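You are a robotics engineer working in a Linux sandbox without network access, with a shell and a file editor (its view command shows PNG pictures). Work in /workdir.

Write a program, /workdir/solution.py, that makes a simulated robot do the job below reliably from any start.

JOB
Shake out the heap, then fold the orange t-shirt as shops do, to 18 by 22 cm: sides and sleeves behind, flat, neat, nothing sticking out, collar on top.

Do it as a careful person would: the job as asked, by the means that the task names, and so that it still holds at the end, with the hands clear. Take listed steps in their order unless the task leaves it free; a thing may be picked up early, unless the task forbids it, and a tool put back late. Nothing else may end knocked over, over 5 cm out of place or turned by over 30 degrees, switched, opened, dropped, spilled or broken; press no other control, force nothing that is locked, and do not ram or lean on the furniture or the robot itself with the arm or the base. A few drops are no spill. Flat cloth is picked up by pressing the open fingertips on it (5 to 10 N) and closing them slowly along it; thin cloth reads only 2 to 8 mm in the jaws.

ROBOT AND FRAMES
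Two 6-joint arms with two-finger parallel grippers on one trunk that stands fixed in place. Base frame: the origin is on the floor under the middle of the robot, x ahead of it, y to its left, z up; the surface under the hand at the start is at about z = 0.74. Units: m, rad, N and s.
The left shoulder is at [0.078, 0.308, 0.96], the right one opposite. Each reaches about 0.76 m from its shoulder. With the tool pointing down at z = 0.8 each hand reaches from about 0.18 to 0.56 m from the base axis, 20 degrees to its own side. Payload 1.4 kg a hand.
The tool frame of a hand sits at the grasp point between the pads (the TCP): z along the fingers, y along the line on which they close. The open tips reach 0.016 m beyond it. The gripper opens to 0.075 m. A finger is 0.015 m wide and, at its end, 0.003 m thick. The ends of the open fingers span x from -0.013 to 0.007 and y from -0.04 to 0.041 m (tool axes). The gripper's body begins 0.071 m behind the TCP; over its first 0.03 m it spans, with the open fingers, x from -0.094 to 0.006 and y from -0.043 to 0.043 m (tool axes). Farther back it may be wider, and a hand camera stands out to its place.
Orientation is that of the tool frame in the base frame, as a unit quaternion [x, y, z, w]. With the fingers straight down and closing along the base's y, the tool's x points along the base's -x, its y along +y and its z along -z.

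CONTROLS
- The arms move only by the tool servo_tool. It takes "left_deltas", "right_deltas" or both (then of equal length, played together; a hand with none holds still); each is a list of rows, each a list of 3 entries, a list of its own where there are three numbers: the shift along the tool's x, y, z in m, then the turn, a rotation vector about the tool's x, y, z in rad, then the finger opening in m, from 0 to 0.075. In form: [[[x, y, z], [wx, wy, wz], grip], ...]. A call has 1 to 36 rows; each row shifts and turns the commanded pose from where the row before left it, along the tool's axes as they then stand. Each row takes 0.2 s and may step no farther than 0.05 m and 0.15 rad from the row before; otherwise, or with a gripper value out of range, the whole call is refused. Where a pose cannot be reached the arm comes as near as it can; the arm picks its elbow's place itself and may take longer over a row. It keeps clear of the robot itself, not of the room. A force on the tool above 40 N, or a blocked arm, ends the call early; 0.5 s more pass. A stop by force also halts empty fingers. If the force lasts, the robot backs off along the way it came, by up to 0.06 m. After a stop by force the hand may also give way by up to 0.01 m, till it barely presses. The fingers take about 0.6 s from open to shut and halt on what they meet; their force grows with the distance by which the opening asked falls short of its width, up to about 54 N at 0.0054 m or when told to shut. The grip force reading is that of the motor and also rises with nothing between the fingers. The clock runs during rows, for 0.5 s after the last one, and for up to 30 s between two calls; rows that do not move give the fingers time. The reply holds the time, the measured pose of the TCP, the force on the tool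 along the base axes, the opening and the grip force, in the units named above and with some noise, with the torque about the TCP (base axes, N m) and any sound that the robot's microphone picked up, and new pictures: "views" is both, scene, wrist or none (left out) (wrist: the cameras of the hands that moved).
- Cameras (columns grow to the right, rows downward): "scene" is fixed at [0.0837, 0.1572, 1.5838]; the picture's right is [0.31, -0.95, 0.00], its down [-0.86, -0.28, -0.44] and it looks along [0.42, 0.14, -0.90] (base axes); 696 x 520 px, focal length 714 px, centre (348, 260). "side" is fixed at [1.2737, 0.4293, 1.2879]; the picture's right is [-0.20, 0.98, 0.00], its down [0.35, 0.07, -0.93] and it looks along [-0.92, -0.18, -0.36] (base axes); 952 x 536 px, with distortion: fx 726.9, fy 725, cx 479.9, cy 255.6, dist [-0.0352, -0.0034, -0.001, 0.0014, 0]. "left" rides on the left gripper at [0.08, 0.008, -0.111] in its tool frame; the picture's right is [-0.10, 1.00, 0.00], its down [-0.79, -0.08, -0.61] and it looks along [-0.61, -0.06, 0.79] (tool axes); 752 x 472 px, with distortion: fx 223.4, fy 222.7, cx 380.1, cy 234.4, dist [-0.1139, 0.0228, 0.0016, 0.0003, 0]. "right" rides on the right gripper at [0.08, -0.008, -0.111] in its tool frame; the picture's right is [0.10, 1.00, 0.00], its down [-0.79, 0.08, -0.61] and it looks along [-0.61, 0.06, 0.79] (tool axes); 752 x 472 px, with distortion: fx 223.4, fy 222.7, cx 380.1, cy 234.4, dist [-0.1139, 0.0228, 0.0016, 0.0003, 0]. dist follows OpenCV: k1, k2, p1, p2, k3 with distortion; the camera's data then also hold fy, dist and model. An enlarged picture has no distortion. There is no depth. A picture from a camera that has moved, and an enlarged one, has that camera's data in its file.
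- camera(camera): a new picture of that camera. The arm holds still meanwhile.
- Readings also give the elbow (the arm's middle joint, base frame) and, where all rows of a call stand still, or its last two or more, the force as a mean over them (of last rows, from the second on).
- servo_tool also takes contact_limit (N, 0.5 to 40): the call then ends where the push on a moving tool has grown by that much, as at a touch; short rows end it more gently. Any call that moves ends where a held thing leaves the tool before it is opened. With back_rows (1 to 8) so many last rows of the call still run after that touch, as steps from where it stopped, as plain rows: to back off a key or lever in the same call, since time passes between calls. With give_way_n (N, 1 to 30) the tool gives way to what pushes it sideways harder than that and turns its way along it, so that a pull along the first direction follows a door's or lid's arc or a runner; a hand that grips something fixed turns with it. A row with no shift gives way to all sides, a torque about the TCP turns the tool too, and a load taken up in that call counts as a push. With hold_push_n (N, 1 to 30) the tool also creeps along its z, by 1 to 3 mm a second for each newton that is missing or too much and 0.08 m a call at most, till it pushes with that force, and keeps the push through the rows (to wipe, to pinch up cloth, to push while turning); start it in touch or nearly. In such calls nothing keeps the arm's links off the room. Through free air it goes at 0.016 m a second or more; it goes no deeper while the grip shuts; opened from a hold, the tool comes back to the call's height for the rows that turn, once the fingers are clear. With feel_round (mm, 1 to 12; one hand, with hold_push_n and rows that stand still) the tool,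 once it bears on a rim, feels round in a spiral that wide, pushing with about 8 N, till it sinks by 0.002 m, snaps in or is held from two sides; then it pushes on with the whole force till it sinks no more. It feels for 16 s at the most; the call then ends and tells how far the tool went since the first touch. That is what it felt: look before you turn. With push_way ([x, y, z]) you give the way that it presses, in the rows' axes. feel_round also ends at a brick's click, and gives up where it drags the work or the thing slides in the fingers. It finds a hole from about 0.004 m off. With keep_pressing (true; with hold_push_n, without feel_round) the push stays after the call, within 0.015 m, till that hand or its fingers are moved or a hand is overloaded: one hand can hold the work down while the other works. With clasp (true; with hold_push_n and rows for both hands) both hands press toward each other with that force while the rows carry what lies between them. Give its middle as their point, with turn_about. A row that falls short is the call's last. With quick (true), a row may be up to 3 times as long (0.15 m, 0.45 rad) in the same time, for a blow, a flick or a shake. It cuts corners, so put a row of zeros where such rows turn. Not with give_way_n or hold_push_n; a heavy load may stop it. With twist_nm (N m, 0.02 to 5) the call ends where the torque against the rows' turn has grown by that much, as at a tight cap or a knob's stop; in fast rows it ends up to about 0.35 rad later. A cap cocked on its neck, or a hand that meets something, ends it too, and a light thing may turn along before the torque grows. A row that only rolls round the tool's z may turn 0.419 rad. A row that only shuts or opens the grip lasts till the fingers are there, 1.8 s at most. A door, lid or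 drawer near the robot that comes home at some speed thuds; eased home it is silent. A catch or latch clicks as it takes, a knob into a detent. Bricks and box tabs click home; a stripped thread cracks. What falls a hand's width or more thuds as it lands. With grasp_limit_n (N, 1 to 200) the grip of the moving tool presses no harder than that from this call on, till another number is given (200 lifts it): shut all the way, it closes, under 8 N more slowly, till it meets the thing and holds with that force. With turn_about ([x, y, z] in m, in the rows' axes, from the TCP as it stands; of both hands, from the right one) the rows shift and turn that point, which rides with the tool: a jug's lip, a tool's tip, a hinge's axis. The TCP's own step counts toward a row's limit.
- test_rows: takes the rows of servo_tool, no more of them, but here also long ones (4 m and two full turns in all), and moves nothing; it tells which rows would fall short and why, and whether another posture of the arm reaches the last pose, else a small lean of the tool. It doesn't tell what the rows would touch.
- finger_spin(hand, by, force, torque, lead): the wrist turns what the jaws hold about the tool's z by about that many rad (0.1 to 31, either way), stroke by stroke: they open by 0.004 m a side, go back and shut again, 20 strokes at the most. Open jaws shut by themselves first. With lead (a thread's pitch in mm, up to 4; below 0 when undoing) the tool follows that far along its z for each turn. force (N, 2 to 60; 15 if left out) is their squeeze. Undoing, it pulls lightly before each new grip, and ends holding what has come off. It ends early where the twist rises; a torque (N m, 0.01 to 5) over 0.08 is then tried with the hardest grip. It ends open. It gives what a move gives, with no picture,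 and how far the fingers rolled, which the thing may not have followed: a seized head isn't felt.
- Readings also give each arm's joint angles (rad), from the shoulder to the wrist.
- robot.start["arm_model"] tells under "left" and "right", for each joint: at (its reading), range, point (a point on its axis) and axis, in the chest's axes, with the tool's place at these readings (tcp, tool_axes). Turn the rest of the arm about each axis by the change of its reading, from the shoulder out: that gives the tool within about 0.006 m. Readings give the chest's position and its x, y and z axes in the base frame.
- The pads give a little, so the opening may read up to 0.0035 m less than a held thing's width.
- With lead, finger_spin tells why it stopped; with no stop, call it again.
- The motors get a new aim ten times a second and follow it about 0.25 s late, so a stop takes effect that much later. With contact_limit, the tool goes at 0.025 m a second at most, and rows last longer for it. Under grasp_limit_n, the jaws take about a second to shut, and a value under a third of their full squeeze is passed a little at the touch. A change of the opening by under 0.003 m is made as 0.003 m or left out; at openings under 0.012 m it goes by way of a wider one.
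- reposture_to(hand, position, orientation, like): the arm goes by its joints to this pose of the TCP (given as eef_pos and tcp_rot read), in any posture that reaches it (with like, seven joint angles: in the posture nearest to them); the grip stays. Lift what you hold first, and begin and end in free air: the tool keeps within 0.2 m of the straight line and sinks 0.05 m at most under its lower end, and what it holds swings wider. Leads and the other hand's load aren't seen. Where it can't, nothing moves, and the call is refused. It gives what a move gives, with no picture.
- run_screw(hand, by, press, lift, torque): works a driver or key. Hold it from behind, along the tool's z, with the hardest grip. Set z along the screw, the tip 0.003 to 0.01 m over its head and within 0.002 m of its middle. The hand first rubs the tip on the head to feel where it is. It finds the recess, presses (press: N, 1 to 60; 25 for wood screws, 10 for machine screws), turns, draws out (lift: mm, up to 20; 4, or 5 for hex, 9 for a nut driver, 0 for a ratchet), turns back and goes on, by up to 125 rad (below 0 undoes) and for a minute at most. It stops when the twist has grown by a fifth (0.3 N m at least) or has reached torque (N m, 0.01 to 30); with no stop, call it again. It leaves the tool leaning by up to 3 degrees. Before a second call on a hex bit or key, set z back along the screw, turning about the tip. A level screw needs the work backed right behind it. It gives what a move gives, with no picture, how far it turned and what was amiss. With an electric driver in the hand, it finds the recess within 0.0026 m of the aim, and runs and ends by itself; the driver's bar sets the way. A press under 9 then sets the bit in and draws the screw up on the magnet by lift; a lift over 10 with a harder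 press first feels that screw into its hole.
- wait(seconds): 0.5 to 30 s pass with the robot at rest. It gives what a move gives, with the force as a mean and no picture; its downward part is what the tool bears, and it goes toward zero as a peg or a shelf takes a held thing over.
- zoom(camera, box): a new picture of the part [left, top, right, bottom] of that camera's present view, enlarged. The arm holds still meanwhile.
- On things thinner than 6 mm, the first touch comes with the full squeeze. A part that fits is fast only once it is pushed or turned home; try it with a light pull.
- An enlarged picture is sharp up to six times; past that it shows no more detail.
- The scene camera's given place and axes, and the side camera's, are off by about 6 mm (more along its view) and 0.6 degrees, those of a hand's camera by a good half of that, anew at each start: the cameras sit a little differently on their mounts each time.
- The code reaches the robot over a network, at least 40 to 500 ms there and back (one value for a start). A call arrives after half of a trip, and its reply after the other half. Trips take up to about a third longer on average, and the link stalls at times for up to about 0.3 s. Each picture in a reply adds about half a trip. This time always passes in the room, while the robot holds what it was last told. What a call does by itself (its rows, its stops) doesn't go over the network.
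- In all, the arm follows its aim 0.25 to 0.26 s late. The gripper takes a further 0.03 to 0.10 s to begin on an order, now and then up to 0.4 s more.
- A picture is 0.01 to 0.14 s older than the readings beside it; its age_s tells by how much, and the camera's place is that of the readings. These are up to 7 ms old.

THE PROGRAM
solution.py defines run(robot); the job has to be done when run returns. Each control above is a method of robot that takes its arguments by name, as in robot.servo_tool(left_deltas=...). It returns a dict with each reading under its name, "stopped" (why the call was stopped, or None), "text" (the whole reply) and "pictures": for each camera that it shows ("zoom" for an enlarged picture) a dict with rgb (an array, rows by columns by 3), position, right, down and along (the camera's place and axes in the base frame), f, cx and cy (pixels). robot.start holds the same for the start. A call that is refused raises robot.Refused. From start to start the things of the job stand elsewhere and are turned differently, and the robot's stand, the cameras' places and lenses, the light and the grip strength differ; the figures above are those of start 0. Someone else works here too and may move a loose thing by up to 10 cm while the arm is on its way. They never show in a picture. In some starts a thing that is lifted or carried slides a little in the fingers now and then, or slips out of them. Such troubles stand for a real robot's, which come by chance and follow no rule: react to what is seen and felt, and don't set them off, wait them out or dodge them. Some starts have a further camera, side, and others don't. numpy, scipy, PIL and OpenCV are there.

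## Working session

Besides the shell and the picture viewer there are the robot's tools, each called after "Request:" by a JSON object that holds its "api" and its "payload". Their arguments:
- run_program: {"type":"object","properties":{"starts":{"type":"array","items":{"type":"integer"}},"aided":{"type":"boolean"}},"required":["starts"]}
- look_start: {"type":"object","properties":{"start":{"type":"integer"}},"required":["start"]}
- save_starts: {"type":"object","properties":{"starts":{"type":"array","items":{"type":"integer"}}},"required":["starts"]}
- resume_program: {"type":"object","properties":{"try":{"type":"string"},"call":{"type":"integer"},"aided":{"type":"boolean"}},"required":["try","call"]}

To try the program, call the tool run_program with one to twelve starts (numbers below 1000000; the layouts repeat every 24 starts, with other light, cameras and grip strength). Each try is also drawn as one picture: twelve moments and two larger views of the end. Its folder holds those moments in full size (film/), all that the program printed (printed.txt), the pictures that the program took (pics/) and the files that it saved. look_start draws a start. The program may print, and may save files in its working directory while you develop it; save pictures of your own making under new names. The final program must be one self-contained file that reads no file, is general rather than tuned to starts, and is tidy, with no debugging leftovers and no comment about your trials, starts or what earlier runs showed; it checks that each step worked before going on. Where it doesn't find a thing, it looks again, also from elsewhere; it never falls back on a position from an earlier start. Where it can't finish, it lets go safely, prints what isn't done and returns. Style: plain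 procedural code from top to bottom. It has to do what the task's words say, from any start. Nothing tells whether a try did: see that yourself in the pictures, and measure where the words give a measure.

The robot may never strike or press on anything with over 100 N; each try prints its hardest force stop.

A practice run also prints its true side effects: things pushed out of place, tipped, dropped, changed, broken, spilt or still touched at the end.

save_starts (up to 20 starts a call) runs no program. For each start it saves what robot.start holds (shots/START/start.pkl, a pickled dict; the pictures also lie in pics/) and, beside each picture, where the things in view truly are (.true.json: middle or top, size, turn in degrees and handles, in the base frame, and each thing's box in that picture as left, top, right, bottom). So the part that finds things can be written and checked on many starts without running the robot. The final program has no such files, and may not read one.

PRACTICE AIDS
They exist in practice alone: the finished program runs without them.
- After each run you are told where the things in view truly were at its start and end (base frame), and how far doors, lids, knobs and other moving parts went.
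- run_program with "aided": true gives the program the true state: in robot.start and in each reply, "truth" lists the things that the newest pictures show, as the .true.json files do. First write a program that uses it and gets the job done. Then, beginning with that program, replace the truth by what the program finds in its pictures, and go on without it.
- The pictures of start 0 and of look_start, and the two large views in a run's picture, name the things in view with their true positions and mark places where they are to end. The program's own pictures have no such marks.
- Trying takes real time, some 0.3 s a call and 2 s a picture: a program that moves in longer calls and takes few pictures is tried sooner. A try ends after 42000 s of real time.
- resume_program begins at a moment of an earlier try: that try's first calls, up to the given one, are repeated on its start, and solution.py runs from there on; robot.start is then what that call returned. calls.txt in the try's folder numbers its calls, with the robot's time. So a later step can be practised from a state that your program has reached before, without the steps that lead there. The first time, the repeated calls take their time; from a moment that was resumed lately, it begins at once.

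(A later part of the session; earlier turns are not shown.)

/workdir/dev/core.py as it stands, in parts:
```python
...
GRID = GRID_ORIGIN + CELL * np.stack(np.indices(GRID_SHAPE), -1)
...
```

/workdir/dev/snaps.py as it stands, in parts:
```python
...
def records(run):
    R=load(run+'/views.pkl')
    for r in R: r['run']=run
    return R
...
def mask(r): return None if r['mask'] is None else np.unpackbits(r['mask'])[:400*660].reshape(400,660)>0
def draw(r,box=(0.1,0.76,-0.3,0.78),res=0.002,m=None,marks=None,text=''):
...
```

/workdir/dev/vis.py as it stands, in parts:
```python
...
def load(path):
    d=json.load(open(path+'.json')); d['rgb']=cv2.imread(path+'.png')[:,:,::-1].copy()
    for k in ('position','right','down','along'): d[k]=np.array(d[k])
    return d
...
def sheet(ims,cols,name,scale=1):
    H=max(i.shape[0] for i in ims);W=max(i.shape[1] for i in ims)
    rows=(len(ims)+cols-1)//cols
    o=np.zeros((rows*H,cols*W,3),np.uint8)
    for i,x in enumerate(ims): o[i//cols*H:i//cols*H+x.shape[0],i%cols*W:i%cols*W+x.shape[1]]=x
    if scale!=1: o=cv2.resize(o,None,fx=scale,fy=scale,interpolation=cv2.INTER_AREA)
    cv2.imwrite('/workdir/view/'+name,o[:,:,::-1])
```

```bash
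cd /workdir/dev; cat job.py
```

```text
# ---------------------------------------------------------------- finding the shirt
# A frame is the middle of the hem and the shirt's axes: u across it, away from the robot, and v toward the collar.

HEM_CORNER, NECK_POINT, SLEEVE_TIP = np.array([0.157, 0]), np.array([0.053, 0.443]), np.array([0.245, 0.335])
FAR_SIDE = np.array([(0, 0), HEM_CORNER, (0.157, 0.262), (0.195, 0.255), SLEEVE_TIP, NECK_POINT, (0.01, 0.428)])
HEM_OUT, SHOULDER_OUT = np.array([0.71, -0.71]), np.array([0.49, 0.87])
NEAR = np.array([-1, 1])

OVERVIEW = {"left": headed("left", (0.3, 0.44, 1.15), 0.25, 0.0),
            "right": headed("right", (0.33, -0.08, 1.08), 2.0, 0.0)}
SIDE_VIEW = {"left": headed("left", (0.33, 0.45, 1.0), -1.0, 0.0),
             "right": headed("right", (0.3, -0.12, 0.98), 0.7, 0.0)}
MIDDLE_VIEW = {"left": headed("left", (0.33, 0.26, 0.98), -1.57, 0.0),
               "right": headed("right", (0.33, -0.15, 0.98), 1.57, 0.0)}
PARKED = headed("right", (0.28, -0.27, 1.0), 1.5)


def frame_at(origin, angle):
    return np.array(origin, float), np.array([direction(angle - np.pi / 2), direction(angle)])


def placed(frame, points):
    return frame[0] + np.asarray(points) @ frame[1]


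def local(frame, points):
    return (points - frame[0]) @ frame[1].T


def survey(robot):
    """Charts the table from several places, and gives the shirt's outline."""
    take_readings(robot.start)
    for hand in HANDS:
        aim[hand], droop[hand], shift[hand] = measured(hand) + (0.075,), np.zeros(3), np.zeros(3)
    views = [new_view(hand, robot.start["pictures"][hand]) for hand in HANDS]
    for poses, cameras in ((SIDE_VIEW, "wrist"), (OVERVIEW, "both")):
        views += [new_view(*shot) for shot in move(robot, poses, views=cameras).items()]
    chart_table(views)
    mask = shirt_mask(views)
    chart_room(views, mask)
    snap(views, mask); note('survey', [int(v['agreed']) for v in views], cast); pickle.dump(table, open('table.pkl', 'wb'))
    return mask


def look(robot, poses):
    """Brings hands to where they see well, and gives the shirt's outline and the views."""
    ways = [{hand: drawn_back(hand, 0.88) for hand in poses}]
    if span() < 0.22:  # the hands stand side by side, and have to pass each other before they turn
        ways.append({"left": to(ways[0]["left"][0] + (0.01, 0.15, 0.02))})
    views = views_of(move(robot, *ways, poses, poses, views="both", **BRISK))
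    mask = shirt_mask(views)
    if poses is OVERVIEW:
        chart_room(views, mask)
    snap(views, mask, truth(), '.look'); note(DEV['stage'], 'look', [int(v.get('agreed', 0)) for v in views], 'area', mask.sum() * CELL ** 2, told())
    return mask, views


def find_shirt(robot):
    """The shirt's outline and the views of it, looked for from one place after another."""
    for poses in (OVERVIEW, MIDDLE_VIEW, SIDE_VIEW):
        mask, views = look(robot, poses)
        if mask.sum() * CELL ** 2 > 0.015:
            return mask, views
    raise Setback("the shirt is not to be seen on the table")


def fit_far_side(mask):
    """The frame in which the far side of a flat shirt best fits the outline, and how far off it is on average."""
    rim = np.concatenate([np.linspace(a, b, int(np.linalg.norm(b - a) / 0.015), endpoint=False)
                          for a, b in zip(FAR_SIDE, FAR_SIDE[1:])])
    off = CELL * (distance_transform_edt(mask) + distance_transform_edt(~mask) - 0.5)
    shifts = 0.004 * (np.indices((41, 41)).reshape(2, -1).T - 20)
    fits = []
    for angle in np.arange(1.1, 2.1, 0.03):
        axes = frame_at((0, 0), angle)[1]
        origins = GRID[mask].mean(0) - np.array([0.03, 0.22]) @ axes + shifts
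        misfits = np.minimum(off[cells(origins[:, None] + rim @ axes)], 0.03).mean(1)
        fits.append((frame_at(origins[misfits.argmin()], angle), misfits.min()))
    return min(fits, key=lambda fit: fit[1])


def shows_print(views, mask):
    """Whether the yellow or the blue of the print on the shirt's chest is to be seen."""
    inside = shaped(shaped(mask, cv2.MORPH_CLOSE, 0.04), cv2.MORPH_ERODE, 0.016)
    counts = []
    for view in views:
        tints, light = tints_of(cv2.GaussianBlur(from_above(view, 0.01), (0, 0), 0.7))
        magenta, warmth = cv2.split(tints - view["table_tint"])
        lit = inside & (light > 3.6)
        yellow = shaped(lit & (warmth > 0.45) & (magenta < 0.15), cv2.MORPH_OPEN, 0.002)
        blue = shaped(lit & (warmth < 0.0) & (magenta > 0.4), cv2.MORPH_OPEN, 0.002)
        note('  print', view['camera'], yellow.sum(), blue.sum())
        counts.append(yellow.sum() + blue.sum())
    return max(counts) > 30


# ---------------------------------------------------------------- shaking out

def shake_heap(robot, mask):
    """Grabs the heap, shakes it and trails it over the table, so that a corner comes to lie on its left."""
    stage('heap')
    centre = GRID[mask].mean(0)
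    move(robot, {"left": headed("left", at(centre, 0.93), 0, 0.075), "right": PARKED}, **BRISK)
    move(robot, {"left": to(at(centre, 0.8))}, {"left": to(opening=0.0)}, **SQUEEZE)
    note('heap', centre, reading['left_width'])
    move(robot, {"left": above("left", 0.2)}, {"left": headed("left", (0.33, 0.45, 1.22), 0.3)})
    shake(robot, ["left"])
    move(robot, {"left": to((0.33, 0.5, 1.1))}, {"left": headed("left", (0.32, 0.12, 0.8), -0.5)})
    let_go(robot, ["left"])


def take_ends(robot, mask, way):
    """The left hand shakes the shirt by a corner and trails it over the table; the right takes the trailing end."""
    stage('tail1')
    pinch(robot, {"left": grip(*tip_of(mask, way), -0.3)})
    move(robot, {"left": above("left", 0.15), "right": PARKED}, {"left": headed("left", (0.34, 0.1, 1.34), -1.0)})
    shake(robot, ["left"])
    stage('tail2')
    move(robot, {"left": to((0.34, 0.03, 1.29))}, {"left": headed("left", (0.33, 0.47, 0.86), -1.0)})
    mask, _ = look(robot, {"right": headed("right", (0.33, -0.03, 0.98), 1.57)})
    check_hold(["left"])
    hand, points = aim["left"][0][:2], GRID[mask]
    end = points[np.argmax(np.linalg.norm(points - hand, axis=1))]
    pinch(robot, {"right": grip(*tip_of(mask, unit(end - hand)), 1.0)})


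def pair(x, y, z, width):
    """Aims for both hands, side by side and facing each other."""
    return {"left": headed("left", (x, y + width / 2, z), -1.3), "right": headed("right", (x, y - width / 2, z), 1.3)}


def shake_spread(robot, poses):
    """Lifts the shirt between both hands, draws it taut and shakes it; gives the hands' distance."""
    move(robot, {hand: above(hand, 0.13) for hand in HANDS}, poses)
    width = stretch(robot)
    shake(robot, HANDS)
    return width


def shoulder_grip(mask, sleeve):
    """The grip on the shoulder that lies to the left of a sleeve's tip."""
    offsets = GRID[mask] - sleeve
    ring = offsets[(abs(np.linalg.norm(offsets, axis=1) - 0.175) < 0.003) & (offsets[:, 1] > 0)]
    if not len(ring):
        raise Setback("no shoulder is where it was expected")
    seam = ring[ring[:, 0].argmin()]
    return grip(sleeve + seam, direction(angle_of(seam) + np.pi / 2), P['lhead'], edge_near)


def next_hold(mask, width, y):
    """Tells from the part that lies on the table how the shirt hangs; gives the hand that moves on, its next grip,
    and whether that is on the shoulder."""
    left, right = (farthest(mask, np.array([-1, side])) for side in (0.6, -0.6))
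    note('pair', held_names(), width, left, right, 'len', np.linalg.norm(left - right), told())
    if width < 0.35:  # by neighbouring corners
        hand, way = "left", (-0.5, 1)
    elif np.linalg.norm(left - right) > 0.26 and max(left[0], right[0]) < 0.31:  # by both sleeves: the hem lies down
        hand, way = "right", (-1, -0.8)
    elif (left + right)[1] / 2 + (right - left)[0] > y:  # by the hem on the left and a sleeve: the other one lies down
        hand, way = "left", (-1, 0.6)
    else:  # by a sleeve and the hem on the right
        return "left", shoulder_grip(mask, right), True
    corner = tip_of(mask & (GRID[..., 0] < 0.4), unit(np.array(way)))
    return hand, grip(*corner, -0.9 if hand == "left" else 0.9), False


def hold_lengthwise(robot):
    """Changes holds till the left hand has a shoulder and the right the hem's corner under it; gives their distance."""
    y, by_shoulder = 0.11, False
    for _ in range(6):
        stage('long' if by_shoulder else 'pair')
        width = shake_spread(robot, pair(0.32, y, 1.2, 0.32 if by_shoulder else np.clip(span(), 0.26, 0.44)))
        note('spread', by_shoulder, width)
        if by_shoulder and 0.35 < width < 0.47:
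            return width
        ways = [pair(x, y, z, width) for x, z in ((0.26, 1.15), (0.27, 1.07), (0.46, 0.87))]
        views = views_of(move(robot, *ways, views="both"))
        check_hold(HANDS)
        snap(views, shirt_mask(views), truth(), '.look')
        hand, new_grip, by_shoulder = next_hold(shirt_mask(views), width, y)
        note('  ->', hand, new_grip['point'], by_shoulder)
        let_go(robot, [hand])
        pinch(robot, {hand: new_grip}, 0.03, 0.006 if by_shoulder else -0.002)
    raise Setback("the shirt doesn't come to hang by a shoulder and the hem")


def lay_place(x, reached):
    """The frame, with the hem's middle this far out, in which the open shirt has room, the left hand reaches its far
    sleeve and the right hand this point of it."""
    room = CELL * (distance_transform_edt(table["free"]) - distance_transform_edt(~table["free"]))
    rim = [HEM_CORNER, (0.1, 0), (0.157, 0.06), (0.2, 0.13), (0.26, 0.2), SLEEVE_TIP, NECK_POINT, NEAR * NECK_POINT]

    def cost(frame):
        hem, sleeve = placed(frame, [reached, SLEEVE_TIP])
        faults = np.r_[0.03 - room[cells(placed(frame, rim))], 3 * (np.linalg.norm(hem - ARM_BASE["right"]) - 0.58),
                       3 * (np.linalg.norm(sleeve - ARM_BASE["left"]) - 0.59)]
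        return np.sum(np.maximum(faults, 0)) + 0.1 * abs(frame[0][1] - 0.16) + 0.1 * abs(frame[1][1, 0])

    frame = min((frame_at((x, y), angle) for y in np.arange(0.1, 0.3, 0.01) for angle in np.arange(1.48, 1.7, 0.03)),
                key=cost)
    note('place', frame[0], np.degrees(angle_of(frame[1][1])), cost(frame))
    return frame


def lay(robot, frame, holds, headings):
    """Lays the hanging shirt down toward the robot, far sleeve first; holds are the points of it that the hands have."""
    width, ways = np.linalg.norm(holds["left"] - holds["right"]), []
    nearest = {"left": 0.22, "right": 0.228 if headings["right"] > 1 else 0.26}
    for line in np.linspace(SLEEVE_TIP[0] + 0.025, holds["right"][0], 9):
        spots = {}
        for hand, limit in (("left", 0.45), ("right", 0.26)):
            hanging = max(line - holds[hand][0], 0)
            spot = placed(frame, holds[hand] + (min(1.08 * hanging, limit), 0))
            spots[hand] = np.array([max(spot[0], nearest[hand]), spot[1], TABLE + FINGERTIP + 0.01 + hanging])
        reach = spots["right"][:2] - ARM_BASE["right"]
        spots["right"][:2] = ARM_BASE["right"] + unit(reach) * min(np.linalg.norm(reach), 0.71)
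        apart = spots["left"] - spots["right"]
        spots["left"] = spots["right"] + unit(apart) * min(np.linalg.norm(apart), width)
        ways.append({hand: headed(hand, spots[hand], headings[hand]) for hand in HANDS})
    move(robot, ways[0], *ways, step=0.04)
    note('laid', width, [(h, measured(h)[0], reading[h + '_width']) for h in HANDS])
    check_hold(HANDS)
    let_go(robot, HANDS)


def spread_out(robot, mask, way):
    """Shakes the shirt out by a shoulder and the hem, and lays it open."""
    take_ends(robot, mask, way)
    width = hold_lengthwise(robot) - 0.006
    stage('lay')
    holds = {"left": np.array([-0.09, 0.015 + np.sqrt(width ** 2 - 0.045 ** 2)]), "right": np.array([-0.135, 0.015])}
    lay(robot, lay_place(0.305, (CREASE, 0)), holds, {"left": -0.6, "right": 1.35})


# ---------------------------------------------------------------- folding

HALF_WIDTH = 0.09
CREASE = 0.082  # the u at which the cloth is creased; a fold bulges out beyond it
SHOULDER = np.array([HALF_WIDTH, 0.42])


def corner_of(mask, frame, expected, outward, within=0.07):
    return farthest(mask, outward @ frame[1], placed(frame, expected), within)


def turn_over(robot, mask, frame, last):
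    """Lifts the shirt by the line of its far crease, shakes it and lays it down on its other face. The side beyond
    the crease comes to lie on top."""
    stage('turn')
    across, along = frame[1]
    neck = corner_of(mask, frame, NECK_POINT, np.array([0.1, 1]), 0.045)
    hem = placed(frame, (local(frame, corner_of(mask, frame, HEM_CORNER, HEM_OUT))[0] * 0.5 + CREASE - HEM_CORNER[0] / 2, 0))
    outward = SHOULDER_OUT @ frame[1]
    shoulder = edge_near(mask, neck + (CREASE - NECK_POINT[0]) * (across - 0.56 * along), outward)
    grips = {"left": grip(shoulder, outward, -0.5, edge_near, aside=0.004 * across),
             "right": grip(edge_near(mask, hem, -along), -along, 0.0, edge_near)}
    headings = {"left": -0.3, "right": P['twist']}
    if P['along']: grips['left'] = grip(shoulder, outward, 1.4, edge_near, -across, 0.01 * across - 0.014 * along); headings['left'] = 1.45  #dev
    pinch(robot, grips, 0.028, 0.009)
    poses = {"left": headed("left", (0.39, 0.15 + span(), 1.16), headings["left"]),
             "right": headed("right", (0.39, 0.15, 1.16), headings["right"])}
    width = shake_spread(robot, poses) - 0.006
    frame = lay_place(0.328 if P['twist'] > 1 else 0.345, (-CREASE, 0)) if last else lay_place(0.305, (CREASE, 0))
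    lay(robot, frame, {"left": np.array([-CREASE, 0.015 + width]), "right": np.array([-CREASE, 0.015])}, headings)


def edge_at(mask, frame, side, level):
    """The outline's near (side -1) or far (side 1) edge at this v."""
    points = local(frame, GRID[mask])
    across = points[abs(points[:, 1] - level) < 0.015, 0]
    if len(across) < 30:
        raise Setback("the shirt doesn't lie as it should")
    return placed(frame, (side * np.percentile(side * across, 99), level))


def frame_by_fold(mask, frame):
    """The frame in which the near fold and the hem lie where they should."""
    low, high = (edge_at(mask, frame, -1, level) for level in (0.07, 0.35))
    frame = frame_at(low, angle_of(high - low))
    points = local(frame, GRID[mask])
    bottom = np.percentile(points[abs(points[:, 0] - HALF_WIDTH) < 0.05, 1], 0.5)
    return placed(frame, (HALF_WIDTH, bottom)), frame[1]


def lay_face_down(robot):
    """Turns the open shirt over till it lies flat on its face, its near side folded in; gives its outline and frame."""
    for turns in range(5):
        stage('flat')
        mask, views = find_shirt(robot)
        frame, misfit = fit_far_side(mask)
        face_up = shows_print(views, mask)
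        note('fit', misfit, frame[0], round(np.degrees(angle_of(frame[1][1]))), 'face_up', face_up, 'true', true_face_up()); profile(mask, frame)
        if misfit > 0.0135:
            break
        if turns and not face_up and misfit < 0.011:
            return mask, frame_by_fold(mask, frame)
        turn_over(robot, mask, frame, face_up)
    raise Setback("the shirt doesn't come to lie flat")


def fold_far_side(robot, mask, frame):
    """Takes the far side over by its sleeve."""
    stage('far')
    across, along = frame[1]
    tip = corner_of(mask, frame, SLEEVE_TIP, np.array([1, 0.15]))
    grips = {"left": grip(tip, unit(across + 0.15 * along), 1.0, inward=-across, aside=-0.004 * along)}
    held = pinch(robot, grips, 0.03, 0.006)
    u, v = local(frame, held["left"][0])
    carry_over(robot, held, {"left": placed(frame, (2 * CREASE - u, v - P['shorten']))})


def strip_frame(mask, frame):
    """The frame of the shirt with both sides folded in, and its length."""
    levels = local(frame, GRID[mask])[:, 1]
    low, high = ((edge_at(mask, frame, -1, level) + edge_at(mask, frame, 1, level)) / 2
                 for level in (levels.min() + 0.07, levels.max() - 0.08))
    frame = frame_at(low, angle_of(high - low))
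    points = local(frame, GRID[mask])
    bottom, top = np.percentile(points[abs(points[:, 0]) < 0.07, 1], [0.8, 99.9])
    profile(mask, (placed(frame, (0, bottom)), frame[1])); note('strip', placed(frame, (0, bottom)), round(np.degrees(angle_of(frame[1][1]))), top - bottom)
    return (placed(frame, (0, bottom)), frame[1]), top - bottom


def pinch_both_sides(robot, mask, frame, corner, outward, aside):
    """Pinches the strip's two corners at one end through all layers; the hands lean away from each other."""
    grips = {}
    for hand, side, heading in (("left", 1, -1.3), ("right", -1, 1.3)):
        point = corner_of(mask, frame, corner * (side, 1), outward * (side, 1), 0.1)
        grips[hand] = grip(point, outward * (side, 1) @ frame[1], heading, inward=-side * frame[1][0],
                           aside=aside * frame[1][1], tilt=0.55)
    return pinch(robot, grips, 0.028, 0.009)


def draw_to_middle(robot, mask, frame):
    """Draws the strip by its hem to where both hands reach its shoulders."""
    stage('drag')
    held = pinch_both_sides(robot, mask, frame, np.array([HALF_WIDTH, 0]), HEM_OUT, 0.014)
    taken = GRID[~table["free"] & (abs(GRID[..., 0] - 0.325) < 0.09) & (GRID[..., 1] < 0), 1]
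    goal = frame_at((0.325, np.clip(taken.max(initial=-1) + 0.01, -0.16, -0.125)), np.pi / 2)
    note('goal', goal[0])
    spots = {hand: local(frame, held[hand][0]) * (1.12, 1) for hand in HANDS}
    arrivals = stances_for({hand: (placed(goal, spots[hand]), goal[1][0], heading, 0.55)
                            for hand, heading in zip(HANDS, (-1.3, 1.3))})
    move(robot, {hand: tips_at(hand, placed(frame, spots[hand] - (0, 0.025)), 0.014, held[hand][1]) for hand in HANDS},
         *({hand: tips_at(hand, placed(goal, spots[hand] - (0, on)), height, arrivals[hand]) for hand in HANDS}
           for on, height in ((-0.005, 0.016), (0, 0.01))), step=0.035)
    check_hold(HANDS)
    let_go(robot, HANDS)
    return goal


def fold_in_half(robot, mask, frame, length):
    """Takes both shoulders over to the hem, so that the chest and the collar come to lie on top."""
    stage('half')
    held = pinch_both_sides(robot, mask, frame, SHOULDER, np.array([0.85, 0.53]), -P['aside'])
    targets = {hand: placed(frame, local(frame, held[hand][0]) * (1, -1) + (0.01 * side, length))
               for hand, side in (("left", 1), ("right", -1))}
    carry_over(robot, held, targets, P['landing'], P['arch'])


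def fold(robot):
    """Folds the shirt that lies open."""
    mask, frame = lay_face_down(robot)
    fold_far_side(robot, mask, frame)
    mask, _ = look(robot, {"left": OVERVIEW["left"]})
    frame = draw_to_middle(robot, mask, strip_frame(mask, frame)[0])
    mask, _ = look(robot, MIDDLE_VIEW)
    fold_in_half(robot, mask, *strip_frame(mask, frame))
    stage('end')
    mask, views = look(robot, MIDDLE_VIEW)
    size = np.array(cv2.minAreaRect(np.argwhere(mask).astype(np.float32))[1]) * CELL; note('END', size, mask.sum() * CELL ** 2 / size.prod(), shows_print(views, mask), told())


def withdraw(robot):
    """Lets go, and takes one hand after the other up and out of the way, as far as each will go."""
    for hand in HANDS:
        try:
            let_go(robot, [hand])
            move(robot, {hand: drawn_back(hand, 0.92)}, {hand: SIDE_VIEW[hand][:2] + (0.04,)})
        except Setback:
            note('WITHDRAW failed', hand)
            continue


def run(robot):
    robot = Logged(robot); n = startno()  #dev
    P.update(twist=(1.25, 0.5)[n % 2], along=n // 2 % 2, lhead=(-1.3, 1.4)[n // 4 % 2], shorten=(0.0, 0.012)[n // 3 % 2], aside=(0.012, 0.005)[n // 6 % 2], landing=(0.03, 0.05)[n // 3 % 2], arch=(0.17, 0.28)[n // 2 % 2]); note(P)  #dev
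    stage('survey')
    mask = survey(robot)
    for attempt in range(6):
        try:
            if attempt == 0:
                shake_heap(robot, mask)
            spread_out(robot, find_shirt(robot)[0], direction(np.pi / 2 - 0.6 * (attempt % 3 == 2)))
            fold(robot)
            return
        except Cap: return  #dev
        except Setback as setback:
            note('SETBACK', setback); stage('setback')
            if time.time() - DEV['t0'] > 5200: return  #dev
            withdraw(robot)
```

```bash
cd /workdir/dev; cat devlog.py; cat snaps.py; cat cl.py; cat mock.py; ls /workdir /workdir/runs | head -100; nproc
```

```text
# ---- development only
import os, pickle, time
np.set_printoptions(precision=3, suppress=True, linewidth=200)
DEV = {'n': 0, 'stage': '', 't0': time.time()}
def note(*a):
    a = [round(float(x), 4) if isinstance(x, (float, np.floating)) else x for x in a]
    with open('log.txt', 'a') as f: print(f"[{DEV['n']} t{reading.get('t',0)}]", *a, file=f)
def stage(name):
    DEV['stage'] = name
    if 'mock' in DEV: DEV['mock'].stage(name)
def startno():
    return int(os.getcwd().split('start')[-1].split('_')[0])
def tryno():
    return int(os.getcwd().split('/')[-1].split('_')[0])
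class Cap(Exception): pass
class Logged:
    def __init__(s, robot):
        s.robot = robot; s.start = robot.start; s.Refused = robot.Refused
        pickle.dump(robot.start, open('start.pkl', 'wb'))
    def __getattr__(s, name):
        def call(**kw):
            t = time.time(); r = getattr(s.robot, name)(**kw); DEV['n'] += 1
            lean = dict(r, pictures={c: {k: v for k, v in p.items() if k != 'rgb'} for c, p in r.get('pictures', {}).items()})
            if 'truth' in r:
                lean['truth'] = [x for x in r['truth'] if 'shirt' in x['name']]
                if lean['truth']: DEV['truth'] = lean['truth'][0]
            with open('calls.pkl', 'ab') as f: pickle.dump((DEV['n'], name, kw, lean, time.time() - t), f)
            if time.time() - DEV['t0'] > DEV.get('cap', 7000): note('CAP'); DEV['cap'] = 1e9; raise Cap
            if r.get('stopped'): note('STOPPED', r['stopped'])
            if 'out of reach' in r.get('text', ''): note('SHORT', r['text'][r['text'].index('out of reach') - 11:][:220].split('\n')[0])
            return r
        return call
def snap(views, mask=None, marks=(), tag=''):
    lean = [dict(v, rgb=cv2.imencode('.jpg', v['rgb'], [1, 95])[1]) for v in views]
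    with open('views.pkl', 'ab') as f:
        pickle.dump(dict(n=DEV['n'], tag=DEV['stage'] + tag, views=lean, mask=None if mask is None else np.packbits(mask), marks=np.array(marks), truth=DEV.get('truth'),
                         aim=dict(aim), hands={h: measured(h) for h in aim}, state=(dict(droop), dict(cast), dict(shift))), f)
def truth():
    t = DEV.get('truth'); return np.array(t['own_corners'] + [t['neck']]) if t else np.zeros((5, 3))
def told():
    t = DEV.get('truth'); return f"open {t['lies_open']} top {t['top_z']} {truth().ravel()}" if t else ''
def held_names():
    d = np.array([np.linalg.norm(truth() - measured(h)[0], axis=1) for h in HANDS]); return [(int(x.argmin()), round(float(x.min()), 3)) for x in d]
def profile(mask, frame):
    points = local(frame, GRID[mask]); ends = np.percentile(points[:, 1], [0.2, 99.8])
    rows = [np.percentile(points[abs(points[:, 1] - v) < 0.008, 0], [0.5, 99.5]) for v in np.linspace(ends[0] + 0.02, ends[1] - 0.05, 7)]
    note('  profile', ends, np.array(rows).T.ravel())
P = {}
def true_face_up():
    c = truth(); return float(np.sign(np.cross(c[1] - c[0], c[4] - c[0])[2]))
"""usage: snaps.py out cols scale runglob tagregex [box x0 x1 y0 y1]"""
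import sys,glob,re,pickle,cv2,numpy as np,core
from cl import load
from vis import sheet
def records(run):
    R=load(run+'/views.pkl')
    for r in R: r['run']=run
    return R
def views(r): return [dict(v,rgb=cv2.imdecode(v['rgb'],1)) for v in r['views']]
def mask(r): return None if r['mask'] is None else np.unpackbits(r['mask'])[:400*660].reshape(400,660)>0
def draw(r,box=(0.1,0.76,-0.3,0.78),res=0.002,m=None,marks=None,text=''):
    X,Y=np.meshgrid(np.arange(box[1],box[0],-res),np.arange(box[3],box[2],-res),indexing='ij'); P=np.dstack([X,Y,X*0+0.744]); num=0; den=1e-9
    for v in views(r):
        im=cv2.remap(v['rgb'],core.project(v,P).astype(np.float32),None,cv2.INTER_LINEAR)
        t,l=core.tints_of(cv2.GaussianBlur(im,(0,0),0.7)); t=t-v['table_tint']; good=((abs(t[...,0])<0.15)&(abs(t[...,1])<0.3)|(t[...,1]>0.55))&(l>3.3)
        h=v['position'][2]-0.74; px=(np.sum((P[...,:2]-v['position'][:2])**2,-1)+h*h)/h/v['f']
        w=(good+0.002*(im.sum(2)>0))*(0.002/px)**4*(0.5 if v['camera']=='scene' else 1); num=num+im*w[...,None]; den=den+w[...,None]
    im=np.ascontiguousarray((num/den).astype(np.uint8)); pix=lambda p:np.round(np.stack([box[3]-p[...,1],box[1]-p[...,0]],-1)/res).astype(np.int32)
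    m=mask(r) if m is None else m
    if m is not None:
        for c in cv2.findContours(m.astype(np.uint8),cv2.RETR_LIST,cv2.CHAIN_APPROX_NONE)[0]: cv2.polylines(im,[pix(core.GRID[c[:,0,1],c[:,0,0]])],True,(255,255,255),1)
    for k,p in enumerate(r['marks'] if marks is None else marks): cv2.circle(im,tuple(map(int,pix(np.array(p[:2])))),3,[(0,0,255),(255,0,255),(0,255,255),(255,255,0),(0,0,0),(255,255,255)][k%6],-1)
    o=f" o{r['truth']['lies_open']} z{r['truth']['top_z']}" if r['truth'] else ''
    cv2.putText(im,f"{r['run'].split('start')[1]} {r['n']} {r['tag']}{o} {text}",(3,16),0,0.55,(255,255,0),2); return im
if __name__=='__main__':
    box=tuple(map(float,sys.argv[6:10])) or (0.1,0.76,-0.3,0.78); ims=[]
    for run in sorted(glob.glob(sys.argv[4] if sys.argv[4][0]=='/' else '/workdir/runs/'+sys.argv[4])):
        ims+=[draw(r,box,0.002/float(sys.argv[3])) for r in records(run) if re.search(sys.argv[5],r['tag'])]
    sheet(ims,int(sys.argv[2]),sys.argv[1],1)
import sys,pickle,numpy as np
np.set_printoptions(precision=3,suppress=True,linewidth=200)
def load(f):
    out=[]
    with open(f,'rb') as h:
        while True:
            try: out.append(pickle.load(h))
            except EOFError: return out
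if __name__=='__main__':
    C=load(f'/workdir/runs/{sys.argv[1]}/calls.pkl')
    for n,name,kw,r,dt in C:
        if int(sys.argv[2])<=n<=int(sys.argv[3]):
            print(n,name,{k:(len(v) if isinstance(v,list) else v) for k,v in kw.items()},'t',r.get('t'),'real',round(dt))
            if len(sys.argv)>4: print('   ',r['text'][:int(sys.argv[4])].replace('\n',' | '))
            for h in ('left','right'):
                if h+'_deltas' in kw: print('    ',h,np.array(r[h+'_eef_pos']),r[h+'_width'],r[h+'_finger_force'],r[h+'_ft_force'])
import sys,os,pickle,shutil,numpy as np,cv2,time
from scipy.spatial.transform import Rotation as Rot
sys.path.insert(0,'/workdir/dev'); import lib0
S=pickle.load(open('/workdir/shots/0/start.pkl','rb'))
rng=np.random.default_rng(0)
tex=cv2.GaussianBlur(rng.normal(size=(1500,1800)).astype(np.float32),(0,0),2.5); tex/=tex.std()
GROUND=np.clip(np.array([125,155,140])*(1+0.03*tex[...,None]),0,255).astype(np.uint8)
def gp(p): return np.round((np.array(p)[...,::-1]+[0.6,0.3])*1000).astype(np.int32)
XB,YB,YE=map(float,os.environ.get('BASIN','0.49,0.15,0.8').split(','))
cv2.fillPoly(GROUND,[gp([[XB,YB],[XB+.24,YB],[XB+.24,YB-.31],[XB,YB-.31]])],(240,240,240))
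GROUND[:400]=60; GROUND[:,int((YE+0.6)*1000):]=60
half=np.array([[0.15,0],[0.15,0.275],[0.18,0.25],[0.24,0.322],[0.053,0.44],[0.0,0.425]])
OUT=np.vstack([half,half[-2::-1]*[-1,1]])
class Mock:
    class Refused(Exception): pass
    def __init__(s,G):
        s.G=G; s.pose={h:[np.array(S[h+'_eef_pos']),Rot.from_quat(S[h+'_tcp_rot']).as_matrix(),0.075] for h in ('left','right')}; s.t=0; s.rays={}; s.sides=0; s.poses=[]
        s.frame=None; s.stage('survey'); s.start=s.reply(['left','right','scene'])
    def show(s,poly): s.im=GROUND.copy(); cv2.fillPoly(s.im,[gp(poly)],(220,120,70))
    def stage(s,name):
        s.name=name; s.later=None; G=s.G
        if name=='survey': s.show([[.3,.3],[.45,.28],[.46,.42],[.3,.43]])
        if name=='heap': s.show([[.33,.0],[.4,.2],[.33,.35],[.26,.2]])
        if name=='tail2': s.show([[.33,.24],[.4,.1],[.31,-.2],[.26,.1]])
        if name=='pair':
            s.sides+=1
            s.show([[.26,.26],[.43,.26],[.43,-.04],[.26,-.04]] if s.sides==1 else [[.44,.3],[.36,.22],[.30,.01],[.38,-.01],[.44,-.1]])
        near=np.clip(OUT,[-.09,0],[1,1]); near[7]=[-.09,.417]; near[8]=[-.09,.3]
        strip=np.array([[.09,0],[.09,.417],[.053,.44],[0,.425],[-.053,.44],[-.09,.417],[-.09,0]])
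        if name=='lay': s.turns=0
        if name=='turn': s.turns+=1
        if name=='flat':
            s.frame=G['lay_place'](0.305,(0.082,0)) if s.turns<2 else G['lay_place'](0.328 if G['P']['twist']>1 else 0.345,(-0.082,0))
            s.show(G['placed'](s.frame,near))
            if s.turns==1: cv2.fillPoly(s.im,[gp(G['placed'](s.frame,[[-.03,.2],[.03,.2],[.03,.23],[-.03,.23]]))],(230,210,70))
        if name=='far': s.later=strip
        if name=='drag': s.frame=G['frame_at']((0.325,-0.125 if YB>0.2 else -0.16),np.pi/2); s.later=strip
        if name=='end': s.show(G['placed'](s.frame,np.minimum(strip,[1,.22])))
    def pic(s,c):
        d=dict(S['pictures'][c]); H,W=d['rgb'].shape[:2]; A=np.array([d[k] for k in ('right','down','along')]).T; C=np.array(d['position'])
        if c!='scene':
            R0=Rot.from_quat(S[c+'_tcp_rot']).as_matrix(); T=s.pose[c][1]@R0.T; A=T@A; C=s.pose[c][0]+T@(C-S[c+'_eef_pos'])
        if c not in s.rays:
            uv=np.stack(np.meshgrid(np.arange(W),np.arange(H)),-1).reshape(-1,1,2)+0.5
            K=np.array([[d['f'],0,d['cx']],[0,d.get('fy',d['f']),d['cy']],[0,0,1]])
            xy=cv2.undistortPointsIter(uv,K,np.array(d.get('dist',np.zeros(5)),float),None,None,(1,30,0)).reshape(H,W,2); s.rays[c]=np.dstack([xy,np.ones((H,W))])
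        v=s.rays[c]@A.T; k=(0.74-C[2])/np.minimum(v[...,2],-1e-3); g=C[:2]+v[...,:2]*k[...,None]
        d['rgb']=cv2.remap(s.im,((g[...,::-1]+[0.6,0.3])*1000).astype(np.float32),None,cv2.INTER_LINEAR)
        d['position']=C; d['right'],d['down'],d['along']=A.T; return d
    def reply(s,cams):
        if 'scene' in cams and getattr(s,'later',None) is not None: s.show(s.G['placed'](s.frame,s.later))
        r={'t':round(s.t,1),'stopped':None,'text':'','pictures':{c:s.pic(c) for c in cams}}
        for h,(p,R,g) in s.pose.items():
            r.update({h+'_eef_pos':list(p),h+'_tcp_rot':Rot.from_matrix(R).as_quat(),h+'_width':max(g,0.004),h+'_finger_force':50.,h+'_ft_force':[0,0,0]})
        l,rr=np.array(r['left_eef_pos']),np.array(r['right_eef_pos']); d=l-rr; L=np.linalg.norm(d); taut={'long':0.395,'pair':0.47,'turn':0.405}.get(s.name,9)
        if L>taut and l[2]>1: r['left_eef_pos']=l-d/L*min(L-taut,0.02)
        c=np.zeros((5,3))
        if s.name=='pair': c[:4]=[[.26,.21,.74],[.26,-.09,.74],rr,l]
        r['truth']=[dict(name='shirt',own_corners=c[:4].tolist(),neck=c[4].tolist(),lies_open=0.9,top_z=0.75)]
        return r
    def servo_tool(s,views='none',quick=False,**kw):
        hands=[h for h in s.pose if h+'_deltas' in kw]; assert len({len(kw[h+'_deltas']) for h in hands})==1
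        rows=kw[hands[0]+'_deltas']; assert 1<=len(rows)<=36
        for k in range(len(rows)):
            for h in hands:
                d,w,g=kw[h+'_deltas'][k]
                assert np.linalg.norm(d)<=0.05*(1+2*quick) and np.linalg.norm(w)<=0.15*(1+2*quick) and 0<=g<=0.075,(d,w,g)
                p,R,_=s.pose[h]; s.pose[h]=[p+R@d,R@Rot.from_rotvec(w).as_matrix(),g]
                m,q=lib0.ik(h,*s.pose[h][:2]); hull=s.pose[h][0]+s.G['HULL']@s.pose[h][1].T
                if m<0: print('UNREACHABLE',s.name,round(s.t,1),h,s.pose[h][0],round(m,2),q)
                if np.all(hull<[0.15,0.45,0.87],1).any() or hull[:,2].min()<0.745: print('HULL',s.name,round(s.t,1),h,s.pose[h][0],hull[:,2].min())
            H=[s.pose[h][0]+np.vstack([s.G['HULL'],[0,0,0]])@s.pose[h][1].T for h in s.pose]; gap=np.linalg.norm(H[0][:,None]-H[1],axis=2).min()
            if gap<(0.015 if s.name in ('drag','half','end') else 0.045): print('CLOSE',s.name,round(s.t,1),round(gap,3))
        s.poses.append((s.name,{h:list(p) for h,p in s.pose.items()}))
        s.t+=0.2*len(rows)+0.7
        return s.reply({'none':[],'wrist':hands,'both':hands+['scene'],'scene':['scene']}[views])
    def camera(s,camera): return {'pictures':{camera:s.pic(camera)}}
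    def wait(s,seconds): s.t+=seconds; return s.reply([])
if __name__=='__main__':
  for n in sys.argv[1:]:
    d=f'/tmp/000_start{n}'; shutil.rmtree(d,ignore_errors=True); os.makedirs(d); os.chdir(d)
    G={}; exec(compile(open('/workdir/solution.py').read(),'/workdir/solution.py','exec'),G); m=Mock(G); G['DEV']['mock']=m; G['run'](m); print(n,'time',m.t); os.system('grep SETBACK log.txt')
    pickle.dump(m.poses,open('poses.pkl','wb'))
/workdir:
dev
pics
runs
shots
solution.py
start0
view

/workdir/runs:
002_start1
004_start0
005_start0
005_start1
005_start2
006_start2
007_start1
007_start11
007_start16
007_start2
007_start20
007_start3
007_start6
007_start7
008_start24
008_start25
008_start26
008_start27
008_start28
008_start29
008_start30
008_start31
008_start32
008_start33
008_start34
008_start35
009_start0
010_start36
010_start37
010_start38
010_start39
010_start40
010_start41
010_start42
010_start43
010_start44
010_start45
010_start46
010_start47
011_start0
012_start48
012_start49
013_start50
013_start51
014_start52
014_start53
014_start54
014_start55
014_start56
014_start57
014_start58
014_start59
014_start60
014_start61
014_start62
014_start63
015_start64
015_start65
015_start66
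015_start67
015_start68
015_start69
015_start70
015_start71
015_start72
015_start73
015_start74
015_start75
2
```

```bash
cd /workdir/dev; ls /workdir/view | head -30; ls /workdir/shots | head -40; ls /workdir/runs/015_start64*; python -c "
import json,glob
f=sorted(glob.glob('/workdir/shots/*/pics/*scene.true.json'))
print(len(f)); print(open(f[0]).read()[:3000])"
```

```text
a.png
b.png
c.png
lefts.png
scenes0.png
scenes1.png
sides.png
0
1
10
11
12
13
14
15
16
17
18
19
2
20
21
22
23
3
4
5
6
7
8
9
calls.pkl
calls.txt
film
film.png
log.txt
pics
printed.txt
solution.py
start.pkl
table.pkl
views.pkl
24
{"time_s": 0.0, "things": [{"name": "orange t-shirt", "centre": [0.417, 0.351, 0.772], "corners": [[0.518, 0.3, 0.744], [0.369, 0.468, 0.748], [0.319, 0.395, 0.742], [0.488, 0.251, 0.744]], "top_z": 0.851, "own_corners": [[0.496, 0.355, 0.741], [0.424, 0.346, 0.741], [0.368, 0.449, 0.741], [0.472, 0.274, 0.741]], "lies_open": 0.2, "neck": [0.333, 0.373, 0.745], "box": [182, 211, 371, 346]}, {"name": "red mailer left inner wall", "centre": [0.34, -0.158, 0.741], "handles": [[0.34, -0.134, 0.741]], "moves": "turns", "axis": [1.0, 0.0, 0.0], "pivot": [0.34, -0.19, 0.741], "now": 0.0, "shut_open": [90.0, 0.0], "box": [637, 421, 696, 519]}, {"name": "red mailer left wall top", "centre": [0.34, -0.193, 0.741], "moves": "turns", "axis": [1.0, 0.0, 0.0], "pivot": [0.34, -0.197, 0.741], "now": 0.0, "shut_open": [90.0, 0.0]}, {"name": "red mailer left outer wall", "centre": [0.34, -0.229, 0.741], "moves": "turns", "axis": [1.0, 0.0, 0.0], "pivot": [0.34, -0.262, 0.741], "now": -0.0, "shut_open": [90.0, 0.0]}, {"name": "red mailer left front ear", "centre": [0.255, -0.241, 0.741], "handles": [[0.259, -0.223, 0.741]], "moves": "turns", "axis": [1.0, 0.0, 0.0], "pivot": [0.253, -0.265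, 0.741], "now": -0.0, "shut_open": [90.0, 0.0]}, {"name": "red mailer left back ear", "centre": [0.425, -0.241, 0.741], "handles": [[0.421, -0.223, 0.741]], "moves": "turns", "axis": [1.0, 0.0, 0.0], "pivot": [0.427, -0.265, 0.741], "now": 0.0, "shut_open": [90.0, 0.0]}, {"name": "red mailer left lid wing", "centre": [0.511, -0.249, 0.741], "handles": [[0.522, -0.225, 0.741]], "moves": "turns", "axis": [1.0, 0.0, 0.0], "pivot": [0.51, -0.273, 0.741], "now": 0.0, "shut_open": [90.0, 0.0]}, {"name": "enamel basin", "centre": [0.654, 0.015, 0.78], "size": [0.31, 0.24, 0.08], "yaw": -88.0, "tilt": 0, "foot_top_z": [0.74, 0.82], "box": [446, 72, 696, 286]}, {"name": "red mailer front wall", "centre": [0.254, -0.35, 0.741], "moves": "turns", "axis": [0.0, 1.0, 0.0], "pivot": [0.286, -0.35, 0.741], "now": 0.0, "shut_open": [90.0, 0.0]}]}
```

```bash
cd /workdir/dev; cat vis.py; cat > hp.py <<'E'
import sys,glob,pickle,numpy as np,cv2,core
from snaps import *
from vis import sheet
ims=[]
for run in sorted(glob.glob('/workdir/runs/01[45]_start*'))[:int(sys.argv[1])]:
    r=records(run)[0]; S=pickle.load(open(run+'/start.pkl','rb')); t=[x for x in S['truth'] if 'shirt' in x['name']][0]
    c=np.array(t['own_corners']+[t['neck']]); m=mask(r); cx,cy=core.GRID[m].mean(0)
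    r['truth']=t
    ims.append(draw(r,(cx-0.17,cx+0.17,cy-0.17,cy+0.17),0.001,marks=c))
    print(run[-2:],np.round([cx,cy],3),np.round(c[2:4].ravel(),3),round(np.degrees(np.arctan2(*(c[2]-c[3])[1::-1]))),round(np.linalg.norm(c[2]-c[3]),3))
sheet(ims,6,'a.png',1)
E
python hp.py 24
```

```text
import numpy as np, cv2, json, pickle
def load(path):
    d=json.load(open(path+'.json')); d['rgb']=cv2.imread(path+'.png')[:,:,::-1].copy()
    for k in ('position','right','down','along'): d[k]=np.array(d[k])
    return d
def project(pic,P):
    d=np.asarray(P,float)-pic['position']
    z=d@pic['along']; zz=np.where(z>1e-3,z,1e-3); x=d@pic['right']/zz; y=d@pic['down']/zz
    r2=x*x+y*y; ok=(z>1e-3)&(r2<6)
    if 'dist' in pic and pic['dist'] is not None:
        k1,k2,p1,p2,k3=pic['dist']; s=1+k1*r2+k2*r2*r2+k3*r2**3
        x,y=x*s+2*p1*x*y+p2*(r2+2*x*x), y*s+p1*(r2+2*y*y)+2*p2*x*y
    uv=np.stack([pic['cx']+pic['f']*x,pic['cy']+pic.get('fy',pic['f'])*y],-1)
    uv[~ok]=-1e4
    return uv
X1,X0,Y1,Y0=0.9,0.0,0.8,-0.4
def top(pic,res=0.002,z=0.741):
    xs=np.arange(X1,X0,-res); ys=np.arange(Y1,Y0,-res)
    X,Y=np.meshgrid(xs,ys,indexing='ij')
    uv=project(pic,np.stack([X,Y,np.full_like(X,z)],-1)).astype(np.float32)-0.5
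    return cv2.remap(pic['rgb'],uv[...,0],uv[...,1],cv2.INTER_LINEAR)
def px(p,res=0.002): return (int(round((Y1-p[1])/res)),int(round((X1-p[0])/res)))
def grid(im,res=0.002):
    im=im.copy()
    for x in np.arange(X0,X1,0.1):
        for y in np.arange(Y0,Y1,0.1): cv2.circle(im,px((x,y),res),1,(255,255,0),-1)
        cv2.putText(im,f'{x:.1f}',(0,px((x,0),res)[1]),0,0.4,(255,255,0),1)
    for y in np.arange(Y0,Y1,0.1): cv2.putText(im,f'{y:.1f}',(px((0,y),res)[0]-10,10),0,0.4,(255,255,0),1)
    return im
def sheet(ims,cols,name,scale=1):
    H=max(i.shape[0] for i in ims);W=max(i.shape[1] for i in ims)
    rows=(len(ims)+cols-1)//cols
    o=np.zeros((rows*H,cols*W,3),np.uint8)
    for i,x in enumerate(ims): o[i//cols*H:i//cols*H+x.shape[0],i%cols*W:i%cols*W+x.shape[1]]=x
    if scale!=1: o=cv2.resize(o,None,fx=scale,fy=scale,interpolation=cv2.INTER_AREA)
    cv2.imwrite('/workdir/view/'+name,o[:,:,::-1])
52 [0.369 0.408] [0.318 0.499 0.741 0.422 0.324 0.741] 121 0.204
53 [0.375 0.369] [0.422 0.271 0.741 0.318 0.446 0.741] -59 0.204
54 [0.378 0.314] [0.422 0.221 0.741 0.318 0.396 0.741] -59 0.204
55 [0.375 0.395] [0.318 0.499 0.741 0.422 0.324 0.741] 121 0.204
56 [0.424 0.307] [0.368 0.399 0.741 0.472 0.224 0.741] 121 0.204
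57 [0.375 0.301] [0.318 0.399 0.741 0.422 0.224 0.741] 121 0.204
58 [0.376 0.376] [0.422 0.271 0.741 0.318 0.446 0.741] -59 0.204
59 [0.373 0.317] [0.422 0.221 0.741 0.318 0.396 0.741] -59 0.204
60 [0.378 0.315] [0.422 0.221 0.741 0.318 0.396 0.741] -59 0.204
61 [0.473 0.272] [0.522 0.171 0.741 0.418 0.346 0.741] -59 0.204
62 [0.423 0.263] [0.472 0.171 0.741 0.368 0.346 0.741] -59 0.204
63 [0.377 0.318] [0.422 0.221 0.741 0.318 0.396 0.741] -59 0.204
64 [0.473 0.271] [0.522 0.171 0.741 0.418 0.346 0.741] -59 0.204
65 [0.376 0.31 ] [0.422 0.221 0.741 0.318 0.396 0.741] -59 0.204
66 [0.379 0.316] [0.422 0.221 0.741 0.318 0.396 0.741] -59 0.204
67 [0.378 0.316] [0.422 0.221 0.741 0.318 0.396 0.741] -59 0.204
68 [0.369 0.258] [0.318 0.349 0.741 0.422 0.174 0.741] 121 0.204
69 [0.417 0.255] [0.368 0.349 0.741 0.472 0.174 0.741] 121 0.204
70 [0.375 0.267] [0.422 0.171 0.741 0.318 0.346 0.741] -59 0.204
71 [0.369 0.361] [0.318 0.449 0.741 0.422 0.274 0.741] 121 0.204
72 [0.424 0.356] [0.368 0.449 0.741 0.472 0.274 0.741] 121 0.204
73 [0.373 0.27 ] [0.422 0.171 0.741 0.318 0.346 0.741] -59 0.204
74 [0.376 0.367] [0.422 0.271 0.741 0.318 0.446 0.741] -59 0.204
75 [0.371 0.354] [0.318 0.449 0.741 0.422 0.274 0.741] 121 0.204
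```

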